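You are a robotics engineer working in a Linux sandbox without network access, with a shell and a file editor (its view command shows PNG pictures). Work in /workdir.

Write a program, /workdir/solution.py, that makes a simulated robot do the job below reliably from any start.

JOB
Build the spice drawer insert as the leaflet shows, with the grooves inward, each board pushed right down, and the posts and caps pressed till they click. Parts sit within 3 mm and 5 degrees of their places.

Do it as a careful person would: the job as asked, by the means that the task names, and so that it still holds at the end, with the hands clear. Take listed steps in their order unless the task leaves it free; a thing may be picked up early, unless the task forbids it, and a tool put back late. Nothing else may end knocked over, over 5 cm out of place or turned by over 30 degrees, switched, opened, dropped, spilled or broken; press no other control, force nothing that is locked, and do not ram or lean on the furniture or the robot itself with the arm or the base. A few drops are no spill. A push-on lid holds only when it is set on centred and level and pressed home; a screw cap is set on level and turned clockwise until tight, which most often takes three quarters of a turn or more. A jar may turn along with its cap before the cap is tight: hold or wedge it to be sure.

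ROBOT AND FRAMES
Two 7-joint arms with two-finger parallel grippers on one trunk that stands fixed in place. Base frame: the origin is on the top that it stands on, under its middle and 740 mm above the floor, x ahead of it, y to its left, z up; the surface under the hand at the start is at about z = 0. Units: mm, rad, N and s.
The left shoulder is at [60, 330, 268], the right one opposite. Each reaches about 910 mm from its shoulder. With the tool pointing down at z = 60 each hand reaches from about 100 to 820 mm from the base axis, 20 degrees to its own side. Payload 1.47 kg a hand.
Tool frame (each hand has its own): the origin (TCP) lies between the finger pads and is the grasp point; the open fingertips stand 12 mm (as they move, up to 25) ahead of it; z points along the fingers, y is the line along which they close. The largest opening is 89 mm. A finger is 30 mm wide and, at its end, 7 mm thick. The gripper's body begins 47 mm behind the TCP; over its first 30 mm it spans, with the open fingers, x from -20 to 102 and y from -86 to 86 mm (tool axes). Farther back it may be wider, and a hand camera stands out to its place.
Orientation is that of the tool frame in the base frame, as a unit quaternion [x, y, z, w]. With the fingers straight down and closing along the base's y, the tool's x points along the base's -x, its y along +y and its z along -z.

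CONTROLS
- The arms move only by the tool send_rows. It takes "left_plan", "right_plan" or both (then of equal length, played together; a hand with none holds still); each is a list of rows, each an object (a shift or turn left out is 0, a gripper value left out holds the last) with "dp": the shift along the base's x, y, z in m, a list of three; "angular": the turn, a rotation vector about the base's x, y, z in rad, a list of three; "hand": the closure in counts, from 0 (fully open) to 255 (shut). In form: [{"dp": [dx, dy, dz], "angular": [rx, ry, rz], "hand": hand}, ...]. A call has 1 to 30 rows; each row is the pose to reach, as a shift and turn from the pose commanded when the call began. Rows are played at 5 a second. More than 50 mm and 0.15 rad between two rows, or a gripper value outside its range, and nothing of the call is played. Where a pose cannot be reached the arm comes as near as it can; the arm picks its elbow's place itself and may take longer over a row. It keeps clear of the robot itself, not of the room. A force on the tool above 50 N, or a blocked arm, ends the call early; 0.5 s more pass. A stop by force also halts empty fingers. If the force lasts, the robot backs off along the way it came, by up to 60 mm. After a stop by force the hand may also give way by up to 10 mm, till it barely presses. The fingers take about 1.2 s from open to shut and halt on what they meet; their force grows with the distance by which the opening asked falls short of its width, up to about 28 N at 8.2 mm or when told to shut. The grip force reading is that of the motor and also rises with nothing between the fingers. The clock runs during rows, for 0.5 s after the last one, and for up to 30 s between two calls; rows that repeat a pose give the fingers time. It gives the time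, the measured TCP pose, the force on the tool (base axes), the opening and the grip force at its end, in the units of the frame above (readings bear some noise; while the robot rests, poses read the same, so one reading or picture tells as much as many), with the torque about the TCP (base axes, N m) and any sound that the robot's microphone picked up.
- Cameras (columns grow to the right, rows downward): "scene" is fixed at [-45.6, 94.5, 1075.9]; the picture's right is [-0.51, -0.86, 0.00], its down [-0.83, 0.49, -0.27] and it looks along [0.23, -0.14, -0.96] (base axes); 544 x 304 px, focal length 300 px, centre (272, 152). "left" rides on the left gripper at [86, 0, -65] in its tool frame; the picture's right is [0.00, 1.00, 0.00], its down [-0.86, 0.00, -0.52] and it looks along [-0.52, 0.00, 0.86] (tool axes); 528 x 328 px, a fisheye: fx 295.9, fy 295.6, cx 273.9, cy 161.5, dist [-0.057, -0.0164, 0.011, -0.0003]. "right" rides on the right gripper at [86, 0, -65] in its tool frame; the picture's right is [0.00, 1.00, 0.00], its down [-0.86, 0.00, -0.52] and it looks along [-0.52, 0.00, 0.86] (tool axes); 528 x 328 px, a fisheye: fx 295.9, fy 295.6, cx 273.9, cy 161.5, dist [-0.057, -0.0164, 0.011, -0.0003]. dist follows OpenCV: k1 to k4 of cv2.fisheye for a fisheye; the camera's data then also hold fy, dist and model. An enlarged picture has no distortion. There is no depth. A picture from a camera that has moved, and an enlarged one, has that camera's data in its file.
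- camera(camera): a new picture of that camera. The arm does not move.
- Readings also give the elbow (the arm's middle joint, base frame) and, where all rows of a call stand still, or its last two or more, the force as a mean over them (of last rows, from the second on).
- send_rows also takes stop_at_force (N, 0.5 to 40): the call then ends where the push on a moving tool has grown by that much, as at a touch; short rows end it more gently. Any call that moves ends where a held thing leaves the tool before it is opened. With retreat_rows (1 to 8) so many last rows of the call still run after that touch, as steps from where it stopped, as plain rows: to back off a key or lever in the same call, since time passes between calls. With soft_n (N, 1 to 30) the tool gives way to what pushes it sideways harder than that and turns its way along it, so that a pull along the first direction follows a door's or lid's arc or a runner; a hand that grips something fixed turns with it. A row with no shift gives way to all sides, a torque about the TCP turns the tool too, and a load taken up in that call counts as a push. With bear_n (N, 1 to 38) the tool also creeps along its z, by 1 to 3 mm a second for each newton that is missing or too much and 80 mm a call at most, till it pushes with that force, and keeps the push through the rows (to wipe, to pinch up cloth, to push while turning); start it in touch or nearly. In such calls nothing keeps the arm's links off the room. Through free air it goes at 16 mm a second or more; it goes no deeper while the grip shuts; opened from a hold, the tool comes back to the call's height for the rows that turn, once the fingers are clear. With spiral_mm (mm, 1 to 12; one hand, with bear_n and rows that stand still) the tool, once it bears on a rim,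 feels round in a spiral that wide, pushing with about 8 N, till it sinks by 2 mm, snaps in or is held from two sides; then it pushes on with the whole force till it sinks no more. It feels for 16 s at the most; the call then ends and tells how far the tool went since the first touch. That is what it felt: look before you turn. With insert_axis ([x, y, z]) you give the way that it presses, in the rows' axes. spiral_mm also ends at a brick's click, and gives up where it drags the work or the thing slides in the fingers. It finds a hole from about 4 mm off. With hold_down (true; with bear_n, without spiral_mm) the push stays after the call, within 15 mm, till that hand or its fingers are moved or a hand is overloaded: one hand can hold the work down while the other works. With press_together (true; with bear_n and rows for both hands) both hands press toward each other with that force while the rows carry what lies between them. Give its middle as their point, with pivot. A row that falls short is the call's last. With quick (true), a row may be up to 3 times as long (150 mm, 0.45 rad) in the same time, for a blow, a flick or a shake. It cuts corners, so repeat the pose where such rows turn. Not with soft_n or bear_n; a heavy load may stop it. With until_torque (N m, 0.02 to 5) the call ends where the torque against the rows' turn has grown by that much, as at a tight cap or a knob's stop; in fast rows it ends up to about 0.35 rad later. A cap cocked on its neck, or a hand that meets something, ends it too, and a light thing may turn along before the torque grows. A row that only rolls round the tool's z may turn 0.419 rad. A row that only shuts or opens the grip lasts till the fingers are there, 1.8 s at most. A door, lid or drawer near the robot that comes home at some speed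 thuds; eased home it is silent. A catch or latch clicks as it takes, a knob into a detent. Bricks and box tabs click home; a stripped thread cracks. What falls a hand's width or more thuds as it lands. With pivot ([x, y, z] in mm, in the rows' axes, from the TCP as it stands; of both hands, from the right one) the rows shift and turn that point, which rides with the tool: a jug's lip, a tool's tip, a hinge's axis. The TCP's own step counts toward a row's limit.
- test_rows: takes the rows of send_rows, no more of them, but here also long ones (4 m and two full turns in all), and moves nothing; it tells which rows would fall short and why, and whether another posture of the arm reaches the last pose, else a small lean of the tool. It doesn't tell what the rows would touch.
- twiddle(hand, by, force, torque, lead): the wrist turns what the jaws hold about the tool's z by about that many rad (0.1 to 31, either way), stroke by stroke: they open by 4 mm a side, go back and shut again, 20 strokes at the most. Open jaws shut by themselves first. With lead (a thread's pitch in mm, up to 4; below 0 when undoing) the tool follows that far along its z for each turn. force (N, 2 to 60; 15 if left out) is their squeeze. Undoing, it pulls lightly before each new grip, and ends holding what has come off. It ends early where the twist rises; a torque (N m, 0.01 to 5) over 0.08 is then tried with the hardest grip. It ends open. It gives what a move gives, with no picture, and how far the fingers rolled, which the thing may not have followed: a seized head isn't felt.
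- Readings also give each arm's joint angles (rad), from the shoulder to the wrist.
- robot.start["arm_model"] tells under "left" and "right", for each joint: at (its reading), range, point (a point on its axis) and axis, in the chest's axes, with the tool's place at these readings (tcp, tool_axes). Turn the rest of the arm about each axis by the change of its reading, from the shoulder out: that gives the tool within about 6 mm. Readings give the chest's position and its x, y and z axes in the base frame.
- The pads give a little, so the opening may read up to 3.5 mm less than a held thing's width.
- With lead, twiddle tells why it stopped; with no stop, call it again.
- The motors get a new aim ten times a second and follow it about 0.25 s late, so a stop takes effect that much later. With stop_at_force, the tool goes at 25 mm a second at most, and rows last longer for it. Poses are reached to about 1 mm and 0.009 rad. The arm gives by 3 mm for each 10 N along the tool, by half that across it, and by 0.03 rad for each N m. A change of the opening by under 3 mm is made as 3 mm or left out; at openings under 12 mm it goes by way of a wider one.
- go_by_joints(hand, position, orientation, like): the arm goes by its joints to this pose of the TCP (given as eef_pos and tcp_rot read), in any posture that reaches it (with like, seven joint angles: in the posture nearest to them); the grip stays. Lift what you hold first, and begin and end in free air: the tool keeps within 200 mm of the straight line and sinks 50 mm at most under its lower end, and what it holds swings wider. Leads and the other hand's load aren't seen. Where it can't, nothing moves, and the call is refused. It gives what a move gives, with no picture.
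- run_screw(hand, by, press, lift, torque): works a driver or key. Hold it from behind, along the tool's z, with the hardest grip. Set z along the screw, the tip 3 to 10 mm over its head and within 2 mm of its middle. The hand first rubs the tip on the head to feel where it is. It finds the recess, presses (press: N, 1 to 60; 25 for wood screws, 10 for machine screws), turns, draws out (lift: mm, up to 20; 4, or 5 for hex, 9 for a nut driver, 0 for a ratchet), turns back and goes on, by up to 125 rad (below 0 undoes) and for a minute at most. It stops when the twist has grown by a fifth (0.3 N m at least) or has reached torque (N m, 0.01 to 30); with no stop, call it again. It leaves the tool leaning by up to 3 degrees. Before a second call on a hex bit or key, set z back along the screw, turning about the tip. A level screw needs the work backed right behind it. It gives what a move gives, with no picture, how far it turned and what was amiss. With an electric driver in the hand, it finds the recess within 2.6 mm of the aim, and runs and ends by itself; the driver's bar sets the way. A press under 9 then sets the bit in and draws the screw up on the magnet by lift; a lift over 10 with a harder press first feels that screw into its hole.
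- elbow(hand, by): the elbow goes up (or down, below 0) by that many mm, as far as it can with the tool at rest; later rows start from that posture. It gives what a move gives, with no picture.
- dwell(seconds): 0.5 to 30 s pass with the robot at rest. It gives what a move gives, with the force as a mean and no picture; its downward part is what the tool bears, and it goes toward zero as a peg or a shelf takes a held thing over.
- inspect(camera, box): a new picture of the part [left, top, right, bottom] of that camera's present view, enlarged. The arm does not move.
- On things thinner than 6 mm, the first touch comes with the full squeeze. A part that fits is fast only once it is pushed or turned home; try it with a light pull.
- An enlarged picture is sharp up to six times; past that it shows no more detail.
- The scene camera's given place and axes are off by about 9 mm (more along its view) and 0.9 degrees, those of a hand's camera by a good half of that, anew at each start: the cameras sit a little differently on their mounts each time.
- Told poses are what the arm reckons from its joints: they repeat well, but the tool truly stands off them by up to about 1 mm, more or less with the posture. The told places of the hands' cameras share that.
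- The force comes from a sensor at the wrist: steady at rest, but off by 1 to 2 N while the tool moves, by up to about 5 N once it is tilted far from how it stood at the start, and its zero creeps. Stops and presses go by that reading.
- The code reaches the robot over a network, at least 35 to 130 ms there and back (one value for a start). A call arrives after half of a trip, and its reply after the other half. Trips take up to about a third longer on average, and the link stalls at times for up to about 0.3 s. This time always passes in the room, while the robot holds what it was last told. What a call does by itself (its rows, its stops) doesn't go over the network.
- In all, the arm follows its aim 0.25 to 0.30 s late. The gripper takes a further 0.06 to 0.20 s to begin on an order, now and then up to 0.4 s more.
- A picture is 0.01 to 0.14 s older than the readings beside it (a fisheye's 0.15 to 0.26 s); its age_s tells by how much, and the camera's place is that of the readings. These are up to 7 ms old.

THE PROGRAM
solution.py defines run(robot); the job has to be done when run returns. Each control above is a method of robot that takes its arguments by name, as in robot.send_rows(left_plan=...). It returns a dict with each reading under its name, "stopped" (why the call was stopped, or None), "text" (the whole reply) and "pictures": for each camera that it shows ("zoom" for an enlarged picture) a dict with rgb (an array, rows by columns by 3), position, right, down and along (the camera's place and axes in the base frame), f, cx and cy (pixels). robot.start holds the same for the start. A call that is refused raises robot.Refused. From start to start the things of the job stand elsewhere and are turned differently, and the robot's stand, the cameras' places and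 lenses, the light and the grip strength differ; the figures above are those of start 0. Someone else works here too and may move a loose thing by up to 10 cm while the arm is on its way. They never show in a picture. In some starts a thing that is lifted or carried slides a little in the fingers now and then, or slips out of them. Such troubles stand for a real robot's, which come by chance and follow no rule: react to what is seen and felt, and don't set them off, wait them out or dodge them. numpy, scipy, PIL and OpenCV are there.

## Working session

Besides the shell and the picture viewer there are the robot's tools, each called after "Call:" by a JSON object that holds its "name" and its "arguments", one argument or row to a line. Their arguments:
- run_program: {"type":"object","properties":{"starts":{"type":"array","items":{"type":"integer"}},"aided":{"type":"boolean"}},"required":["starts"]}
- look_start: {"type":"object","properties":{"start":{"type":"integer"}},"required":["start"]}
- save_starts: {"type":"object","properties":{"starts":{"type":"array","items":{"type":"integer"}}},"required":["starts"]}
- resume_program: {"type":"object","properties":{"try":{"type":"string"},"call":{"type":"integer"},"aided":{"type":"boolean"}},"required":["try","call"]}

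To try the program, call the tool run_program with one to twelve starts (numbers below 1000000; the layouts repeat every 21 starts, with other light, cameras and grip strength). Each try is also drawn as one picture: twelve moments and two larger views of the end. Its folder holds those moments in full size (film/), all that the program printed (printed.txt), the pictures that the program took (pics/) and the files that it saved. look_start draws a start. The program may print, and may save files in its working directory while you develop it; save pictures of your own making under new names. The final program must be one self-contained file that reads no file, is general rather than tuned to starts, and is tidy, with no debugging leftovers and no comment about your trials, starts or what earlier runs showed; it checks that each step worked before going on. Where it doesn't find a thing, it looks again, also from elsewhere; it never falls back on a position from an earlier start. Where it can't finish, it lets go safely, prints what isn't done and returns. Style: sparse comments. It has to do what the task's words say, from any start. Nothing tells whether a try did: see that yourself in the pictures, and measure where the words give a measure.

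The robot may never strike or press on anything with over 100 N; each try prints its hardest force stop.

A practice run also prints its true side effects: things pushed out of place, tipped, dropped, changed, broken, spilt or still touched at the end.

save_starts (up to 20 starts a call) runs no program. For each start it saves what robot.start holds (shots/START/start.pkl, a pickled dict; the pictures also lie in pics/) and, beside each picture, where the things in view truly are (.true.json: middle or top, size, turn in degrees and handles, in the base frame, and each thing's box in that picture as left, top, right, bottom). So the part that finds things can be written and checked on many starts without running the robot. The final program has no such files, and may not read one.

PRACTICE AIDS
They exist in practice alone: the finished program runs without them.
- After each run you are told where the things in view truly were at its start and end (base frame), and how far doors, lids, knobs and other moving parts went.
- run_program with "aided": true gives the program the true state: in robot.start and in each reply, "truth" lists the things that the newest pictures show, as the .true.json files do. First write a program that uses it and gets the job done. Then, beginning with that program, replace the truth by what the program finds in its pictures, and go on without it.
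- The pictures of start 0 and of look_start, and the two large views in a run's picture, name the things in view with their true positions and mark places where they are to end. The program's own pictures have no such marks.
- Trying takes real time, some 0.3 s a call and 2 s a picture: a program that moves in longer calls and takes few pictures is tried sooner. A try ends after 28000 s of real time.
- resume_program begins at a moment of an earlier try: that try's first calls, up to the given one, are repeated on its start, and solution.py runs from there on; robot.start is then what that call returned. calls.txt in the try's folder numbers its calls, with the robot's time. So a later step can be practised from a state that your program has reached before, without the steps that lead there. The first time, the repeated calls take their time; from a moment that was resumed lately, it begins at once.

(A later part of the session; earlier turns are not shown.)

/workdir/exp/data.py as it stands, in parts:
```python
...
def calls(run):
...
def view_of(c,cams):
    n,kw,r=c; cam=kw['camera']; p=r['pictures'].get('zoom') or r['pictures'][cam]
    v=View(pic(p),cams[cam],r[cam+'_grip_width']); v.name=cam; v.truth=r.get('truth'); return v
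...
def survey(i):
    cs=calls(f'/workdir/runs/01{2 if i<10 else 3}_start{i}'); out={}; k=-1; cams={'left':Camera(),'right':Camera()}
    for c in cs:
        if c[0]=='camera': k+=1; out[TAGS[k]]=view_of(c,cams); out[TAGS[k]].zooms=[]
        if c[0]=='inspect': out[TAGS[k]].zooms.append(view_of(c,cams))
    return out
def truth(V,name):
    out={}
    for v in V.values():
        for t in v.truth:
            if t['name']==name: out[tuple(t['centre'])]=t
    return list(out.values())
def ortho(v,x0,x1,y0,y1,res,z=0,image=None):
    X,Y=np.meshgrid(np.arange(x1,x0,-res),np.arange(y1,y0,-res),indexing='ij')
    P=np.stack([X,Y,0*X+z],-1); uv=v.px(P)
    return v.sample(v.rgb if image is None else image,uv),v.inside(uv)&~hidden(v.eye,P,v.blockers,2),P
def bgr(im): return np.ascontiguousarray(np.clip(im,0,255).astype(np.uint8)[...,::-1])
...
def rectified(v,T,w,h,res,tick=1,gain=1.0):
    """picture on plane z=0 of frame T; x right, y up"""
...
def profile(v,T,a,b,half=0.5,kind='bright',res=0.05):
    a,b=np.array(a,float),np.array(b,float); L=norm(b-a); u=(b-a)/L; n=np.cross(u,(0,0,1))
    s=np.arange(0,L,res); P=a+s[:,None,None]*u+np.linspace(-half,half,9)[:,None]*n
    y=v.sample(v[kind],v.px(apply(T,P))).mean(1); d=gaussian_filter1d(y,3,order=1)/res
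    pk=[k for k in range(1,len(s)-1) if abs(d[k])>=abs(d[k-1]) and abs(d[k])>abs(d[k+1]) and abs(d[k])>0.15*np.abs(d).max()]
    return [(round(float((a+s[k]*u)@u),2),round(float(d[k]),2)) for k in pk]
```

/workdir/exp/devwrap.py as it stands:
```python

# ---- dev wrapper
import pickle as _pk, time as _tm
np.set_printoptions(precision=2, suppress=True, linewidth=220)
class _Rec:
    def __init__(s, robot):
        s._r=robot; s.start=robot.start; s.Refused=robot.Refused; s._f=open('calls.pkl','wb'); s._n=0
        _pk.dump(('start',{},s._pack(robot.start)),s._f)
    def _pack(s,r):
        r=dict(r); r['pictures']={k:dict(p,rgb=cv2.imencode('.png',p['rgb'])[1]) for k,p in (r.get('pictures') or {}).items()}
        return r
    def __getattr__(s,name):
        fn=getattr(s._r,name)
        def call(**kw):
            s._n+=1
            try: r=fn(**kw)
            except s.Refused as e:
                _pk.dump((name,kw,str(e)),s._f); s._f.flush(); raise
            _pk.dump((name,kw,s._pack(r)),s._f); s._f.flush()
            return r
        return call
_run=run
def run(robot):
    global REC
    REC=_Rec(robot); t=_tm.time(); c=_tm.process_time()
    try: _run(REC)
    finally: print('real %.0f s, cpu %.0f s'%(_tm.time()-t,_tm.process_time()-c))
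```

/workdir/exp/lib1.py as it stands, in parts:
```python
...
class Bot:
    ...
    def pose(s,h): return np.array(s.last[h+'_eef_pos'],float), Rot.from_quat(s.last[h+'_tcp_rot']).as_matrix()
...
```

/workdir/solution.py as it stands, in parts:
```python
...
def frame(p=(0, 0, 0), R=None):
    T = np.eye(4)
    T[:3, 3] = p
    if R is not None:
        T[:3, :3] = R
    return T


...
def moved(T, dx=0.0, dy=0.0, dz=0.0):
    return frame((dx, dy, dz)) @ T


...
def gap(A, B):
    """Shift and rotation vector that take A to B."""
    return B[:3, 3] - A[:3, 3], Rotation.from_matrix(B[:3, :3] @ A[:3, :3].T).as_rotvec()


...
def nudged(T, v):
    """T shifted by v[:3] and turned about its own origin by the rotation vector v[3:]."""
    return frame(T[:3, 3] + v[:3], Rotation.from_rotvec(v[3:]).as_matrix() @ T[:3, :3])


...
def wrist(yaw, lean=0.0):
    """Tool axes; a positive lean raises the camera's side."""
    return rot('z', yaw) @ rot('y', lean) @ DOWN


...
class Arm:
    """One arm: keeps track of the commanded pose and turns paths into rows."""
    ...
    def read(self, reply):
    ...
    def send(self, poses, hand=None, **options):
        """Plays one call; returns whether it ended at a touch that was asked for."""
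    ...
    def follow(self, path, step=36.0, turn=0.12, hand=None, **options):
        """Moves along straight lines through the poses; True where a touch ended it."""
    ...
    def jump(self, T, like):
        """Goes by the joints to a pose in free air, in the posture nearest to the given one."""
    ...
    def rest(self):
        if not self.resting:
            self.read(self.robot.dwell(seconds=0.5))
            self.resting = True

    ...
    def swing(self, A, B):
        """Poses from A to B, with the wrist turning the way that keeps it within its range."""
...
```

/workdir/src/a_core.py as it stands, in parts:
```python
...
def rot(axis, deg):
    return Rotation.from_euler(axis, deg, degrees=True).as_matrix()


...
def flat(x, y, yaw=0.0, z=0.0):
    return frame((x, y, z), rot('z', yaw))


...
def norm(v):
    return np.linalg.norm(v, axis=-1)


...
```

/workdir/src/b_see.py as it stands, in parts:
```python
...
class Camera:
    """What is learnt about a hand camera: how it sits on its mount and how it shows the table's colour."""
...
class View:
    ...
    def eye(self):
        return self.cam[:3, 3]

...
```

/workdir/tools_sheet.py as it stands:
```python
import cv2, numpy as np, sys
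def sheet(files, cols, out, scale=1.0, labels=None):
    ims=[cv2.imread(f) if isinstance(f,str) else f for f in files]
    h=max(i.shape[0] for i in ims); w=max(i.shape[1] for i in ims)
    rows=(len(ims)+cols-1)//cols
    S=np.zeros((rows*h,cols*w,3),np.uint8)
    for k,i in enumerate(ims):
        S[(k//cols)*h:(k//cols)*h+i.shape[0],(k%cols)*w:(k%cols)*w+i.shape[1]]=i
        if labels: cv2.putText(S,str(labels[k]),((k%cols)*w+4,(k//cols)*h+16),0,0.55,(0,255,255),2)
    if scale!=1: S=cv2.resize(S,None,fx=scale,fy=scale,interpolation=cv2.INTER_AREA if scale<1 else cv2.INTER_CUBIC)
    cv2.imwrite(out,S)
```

View /workdir/tmp/s.png

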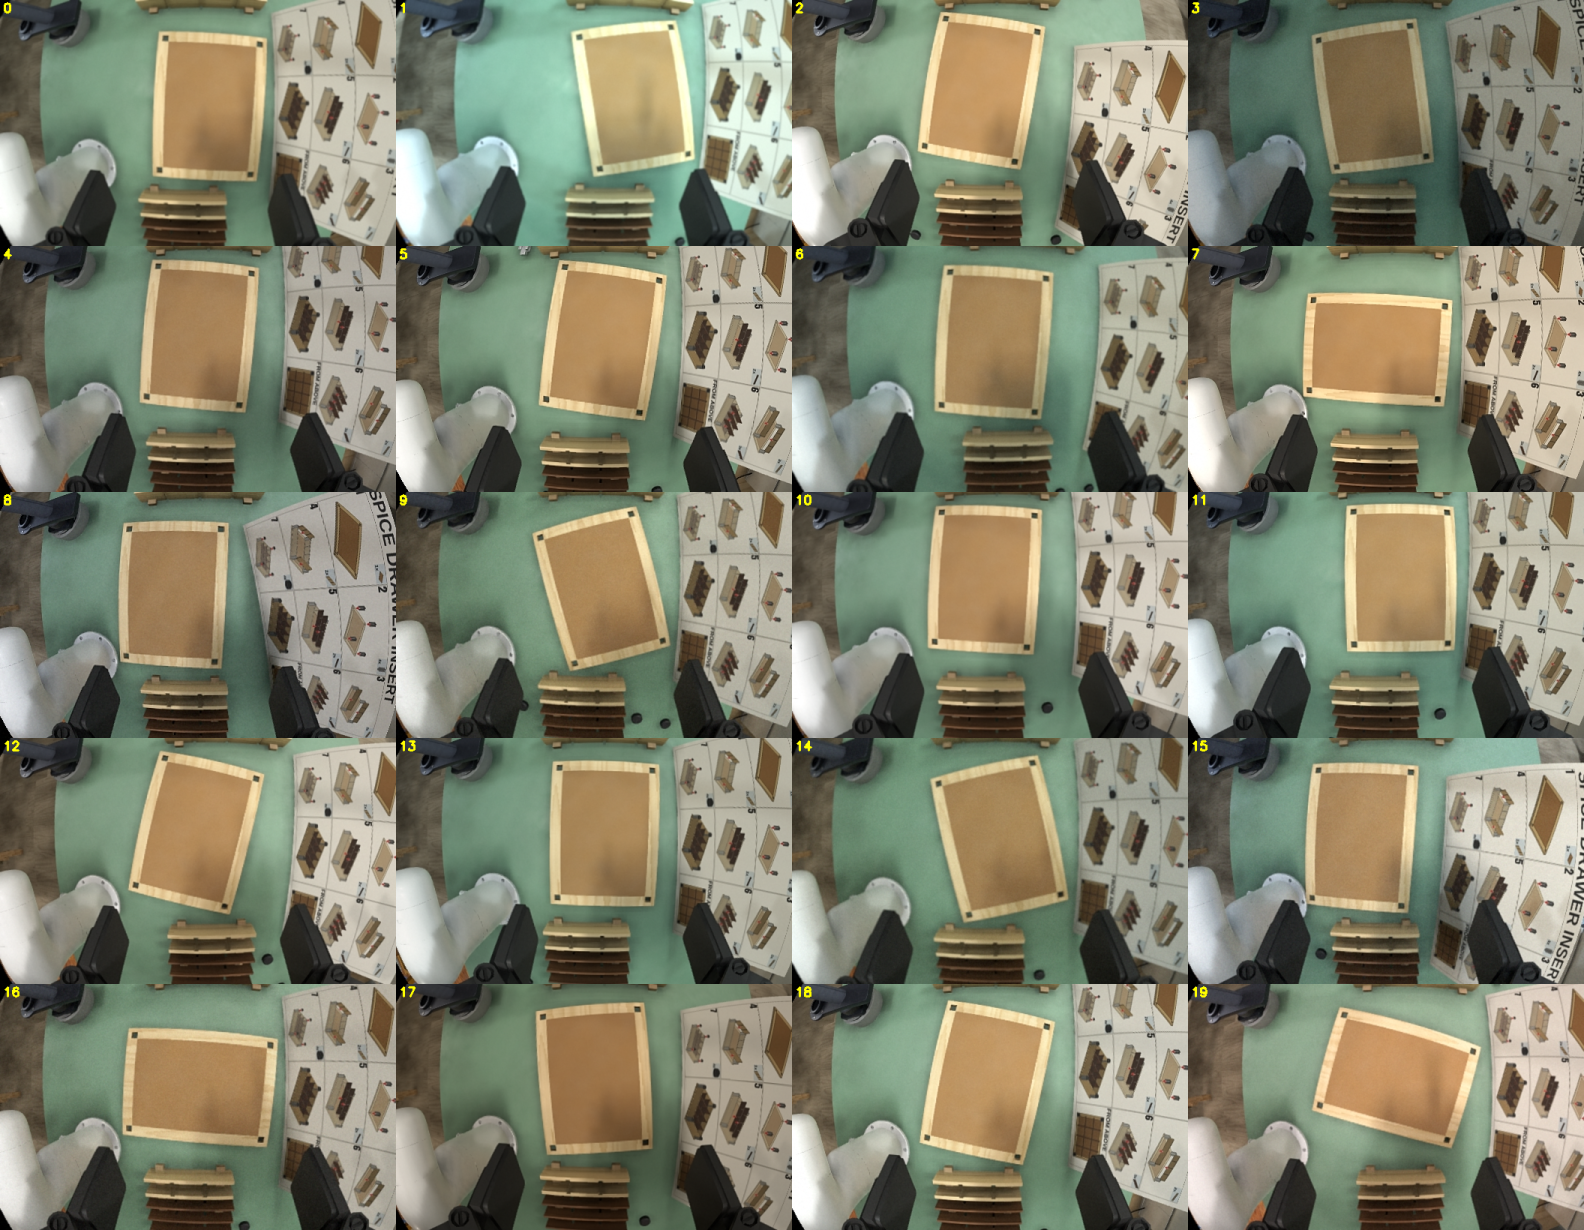

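```bash
cd /workdir && cat > exp/fine.py <<'E'
def run(robot):
    L,R=Arm(robot,'left'),Arm(robot,'right')
    for a in (L,R):
        p=a.pose[:3,3]
        a.follow([frame((min(p[0],380),p[1],370),a.pose[:3,:3])],step=45)
    for a in (L,R):
        a.jump(frame((330,330*a.side,350),wrist(90*a.side)),[0,-.4,0,2.0,0,1.5,-1.57])
    R.follow(R.swing(R.aim,frame((300,-200,150),wrist(-87))))
    R.rest(); T0=R.aim; P0=R.pose
    def show(tag):
        d,w=gap(P0,R.pose); print(tag,d,w*1000)
    for k in range(1,8):
        R.send([moved(T0,dx=.3*k)]); show('x%.1f'%(.3*k))
    R.rest(); show('rest')
    T1=R.aim
    for k in range(1,8):
        R.send([nudged(T1,np.array([0,0,0,0,0,.002*k]))]); show('yaw%d'%(2*k))
    R.send([T0]); show('back')
    for k in range(1,6):
        R.send([moved(T0,dx=.3*k,dz=10),moved(T0,dx=.3*k)]); show('upx%.1f'%(.3*k))
    for yaw in (-10,-170,-250):
        R.follow(R.swing(R.aim,frame((300,-200,200),wrist(yaw)))); print(yaw,R.joints,[l for l in R.text.split('\n') if 'right_elbow' in l])
        r=robot.elbow(hand='right',by=300); R.read(r); print(r['t'],R.joints,r['right_elbow'],r['stopped'],r['text'].split('\n')[-1],gap(R.aim,R.pose))
E
cat src/[a-d]*.py exp/fine.py exp/devwrap.py > solution.py
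```

```text
(no output)
```

Call:
{"name": "run_program", "arguments": {
  "starts": [0],
  "aided": true
}}

```text
start 0: the program ran to its end; ended at 45 s after 34 calls; force stops 0; side effects: none; picture: runs/018_start0/film.png
truly, at the start (base frame, mm): insert base middle [328.0, -197.0, 6.0], turned -93.0 degrees; long side middle [310.0, 55.0, 28.0], turned 0.0 degrees; short side middle [275.0, -380.0, 28.0], turned 0.0 degrees; long divider middle [310.0, 125.0, 25.0], turned 0.0 degrees; long side middle [310.0, 20.0, 28.0], turned 0.0 degrees; short side middle [275.0, -415.0, 28.0], turned -180.0 degrees; long divider middle [310.0, 90.0, 25.0], turned 0.0 degrees; short divider middle [275.0, -450.0, 25.0], turned 0.0 degrees; short divider middle [275.0, -485.0, 25.0], turned 0.0 degrees; short divider middle [275.0, -520.0, 25.0], turned 0.0 degrees; corner post middle [59.0, 183.0, 11.0], turned 180.0 degrees; post cap middle [190.0, -614.0, 8.0], turned 159.0 degrees; corner post middle [190.0, 273.0, 11.0], turned -7.0 degrees; post cap middle [262.0, -566.0, 8.0], turned -88.0 degrees; corner post middle [320.0, 190.0, 39.0], turned -90.0 degrees; post cap middle [316.0, -585.0, 8.0], turned -41.0 degrees
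truly, at the end (base frame, mm): insert base middle [328.0, -197.0, 6.0], turned -93.0 degrees; long side middle [310.0, 55.0, 28.0], turned 0.0 degrees; short side middle [275.0, -380.0, 28.0], turned 0.0 degrees; long divider middle [310.0, 125.0, 25.0], turned 0.0 degrees; long side middle [310.0, 20.0, 28.0], turned 0.0 degrees; short side middle [275.0, -415.0, 28.0], turned -180.0 degrees; long divider middle [310.0, 90.0, 25.0], turned 0.0 degrees; short divider middle [275.0, -450.0, 25.0], turned 0.0 degrees; short divider middle [275.0, -485.0, 25.0], turned 0.0 degrees; short divider middle [275.0, -520.0, 25.0], turned 0.0 degrees; corner post middle [59.0, 183.0, 11.0], turned 180.0 degrees; corner post middle [190.0, 273.0, 11.0], turned -7.0 degrees; corner post middle [320.0, 190.0, 39.0], turned -90.0 degrees; corner post middle [504.0, 210.0, 11.0], turned 86.0 degrees; post cap middle [415.0, -616.0, 8.0], turned -129.0 degrees; spice insert leaflet middle [559.0, -199.0, 133.0], turned -89.0 degrees
x0.3 [0.3 0.8 0.2] [-2.83 -0.08  0.  ]
x0.6 [0.3 0.7 0.2] [0. 0. 0.]
x0.9 [ 1.6  0.5 -0.1] [0. 0. 0.]
x1.2 [ 1.6  0.5 -0.1] [0. 0. 0.]
x1.5 [ 1.6  0.5 -0.1] [0. 0. 0.]
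x1.8 [ 1.6  0.5 -0.1] [0. 0. 0.]
x2.1 [2.8 0.6 0. ] [0. 0. 0.]
rest [ 2.6  0.5 -0.1] [0. 0. 0.]
yaw2 [ 2.6  0.5 -0.1] [0. 0. 0.]
yaw4 [ 2.6  0.5 -0.1] [0. 0. 0.]
yaw6 [ 2.6  0.5 -0.2] [0.   0.   9.94]
yaw8 [ 2.6  0.5 -0.2] [0.   0.   9.94]
yaw10 [ 2.6  0.5 -0.2] [0.   0.   9.94]
yaw12 [ 2.6  0.5 -0.2] [0.   0.   9.94]
yaw14 [ 2.7  0.5 -0.2] [ 0.    0.   18.42]
back [-0.1  0.8 -0.1] [0.   0.   5.65]
upx0.3 [ 0.1  0.1 -0.3] [0.   0.   2.83]
upx0.6 [ 0.4 -0.1 -0.1] [-0.08  2.83  2.83]
upx0.9 [ 1.1  0.2 -0.2] [-0.08  2.83  2.83]
upx1.2 [ 1.2  0.1 -0.4] [-0.08  2.83  2.83]
upx1.5 [1.4 0.4 0. ] [-0.08  2.83  2.83]
-10 [ 0.5  -0.69 -0.    2.71 -0.    1.11 -2.47] ['right_elbow: [-67.1, -400.2, 528.0]']
33.1 [ 0.5  -0.69 -0.    2.71 -0.    1.11 -2.47] [-67.1, -400.2, 528.0] None chest axes: [[1.0, 0.0, 0.0], [0.0, 1.0, 0.0], [0.0, 0.0, 1.0]] (array([ 0.23,  0.3 , -0.07]), array([ 0., -0., -0.]))
-170 [-0.14 -0.81  0.56  2.69  0.42  1.21 -0.07] ['right_elbow: [-115.1, -276.1, 503.1]']
40.5 [ 0.34 -0.69  0.15  2.71  0.1   1.12  0.23] [-80.9, -370.9, 526.8] None chest axes: [[1.0, 0.0, 0.0], [0.0, 1.0, 0.0], [0.0, 0.0, 1.0]] (array([-0.18,  0.12, -0.22]), array([-0.,  0.,  0.]))
-250 [ 0.01 -0.75  0.43  2.7   0.32  1.17  1.43] ['right_elbow: [-105.0, -310.0, 514.9]']
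44.6 [ 0.12 -0.72  0.34  2.71  0.24  1.14  1.5 ] [-98.2, -332.0, 521.0] None chest axes: [[1.0, 0.0, 0.0], [0.0, 1.0, 0.0], [0.0, 0.0, 1.0]] (array([ 0.08, -0.07, -0.15]), array([-0.,  0.,  0.]))
real 31 s, cpu 0 s
```

```bash
cd /workdir && cat > tmp/a5.py <<'E'
exec(open('/workdir/exp/data.py').read())
M=pickle.load(open('tmp/mounts.pkl','rb'))
ims=[]
for i in (0,2,3,8,9,15,19,1):
    V=survey(i); V['Rcal0'].camera.mount,T=M[i,'right']; V['Lcal0'].camera.mount,T=M[i,'left']
    print(i,truth(V,'spice insert leaflet'), [t['name'] for v in V.values() for t in v.truth if t['name'] not in ('insert base','long side','short side','long divider','short divider','corner post','post cap','spice insert leaflet')][:3])
    acc=0;w=0
    for tag in 'Rcal0 Rlong Rshort Rcap0 Rcap1 Lpost0 Lpost1'.split():
        v=V[tag]
        im,ok,P=ortho(v,-120,700,-820,440,3.0,0,np.dstack([v['metal'],v['table'],v['wood']]))
        k=ok/ (norm(P[...,:2]-v.eye[:2])+100)**4
        acc=acc+im*k[...,None]; w=w+k
    ims.append(bgr(255*acc/(w[...,None]+1e-30)))
sheet(ims,3,'tmp/s.png',1,[0,2,3,8,9,15,19,1])
E
python tmp/a5.py
```

```text
0 [] []
2 [] []
3 [{'name': 'spice insert leaflet', 'centre': [546.0, -225.0, 133.0], 'size': [420.0, 193.0, 265.0], 'yaw': -84.0, 'tilt': 0, 'foot_top_z': [0.0, 265.0]}] []
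8 [] []
9 [] []
15 [] []
19 [] []
1 [] []
```

View /workdir/tmp/s.png

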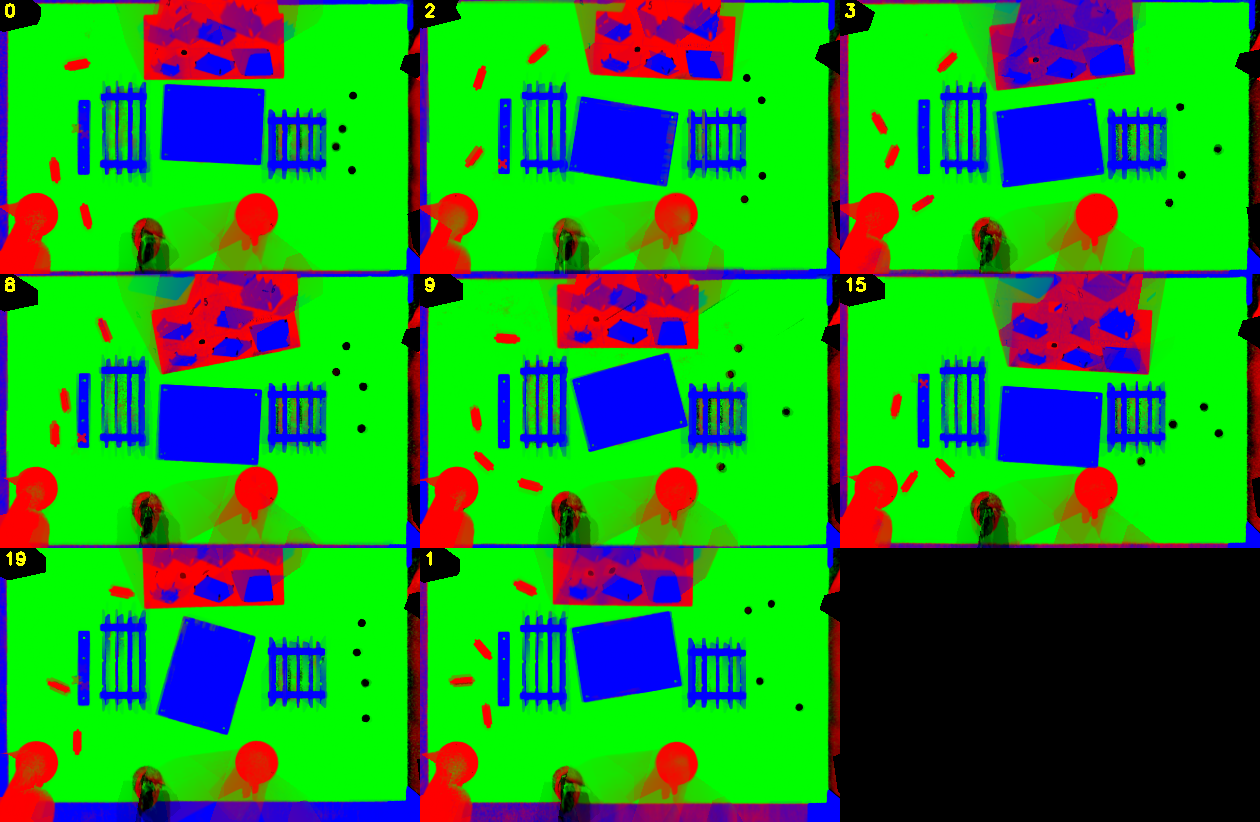

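```bash
cd /workdir && cat > tmp/a6.py <<'E'
exec(open('/workdir/exp/data.py').read())
cs=calls('runs/015_start0'); cams={'right':Camera()}
view_of([c for c in cs if c[0]=='camera'][0],cams); cams['right'].mount=np.array([8.4,-2.4,-0.45,11.3,0.7,-6.7])
V={k:view_of(cs[k],cams) for k in (32,38,44,45,46,47)}
up=frame((0,0,0),rot('x',90))
ims=[rectified(V[32],flat(262,-566,0,15),18,18,.09,gain=1.6),rectified(V[38],flat(262,-566,0,8)@up,18,18,.09,gain=1.6),rectified(V[38],flat(262,-566,0,15),18,18,.09,gain=1.6),
 rectified(V[44],flat(244,-380,0,55),12,12,.06),rectified(V[46],flat(363,-380,0,55),12,12,.06),rectified(V[47],flat(187,-415,0,55),12,12,.06)]
sheet(ims,3,'tmp/s.png')
print(V[38].eye, np.round(V[38].told,5))
print(profile(V[32],flat(262,-566,0,15),(-18,0,0),(18,0,0)),profile(V[32],flat(262,-566,0,15),(0,-18,0),(0,18,0)))
E
python tmp/a6.py
```

```text
[ 270.1  -467.72  129.15] [[   1.     -0.     -0.    261.7 ]
 [  -0.     -0.86   -0.52 -470.  ]
 [   0.      0.52   -0.86  130.  ]
 [   0.      0.      0.      1.  ]]
[(-17.75, -0.17), (-13.2, -1.1), (-10.6, 0.78), (10.25, -0.62), (13.2, 0.7), (13.85, 0.44)] [(-15.45, -0.57), (-11.4, 0.78), (9.55, -0.84), (12.25, 1.53)]
```

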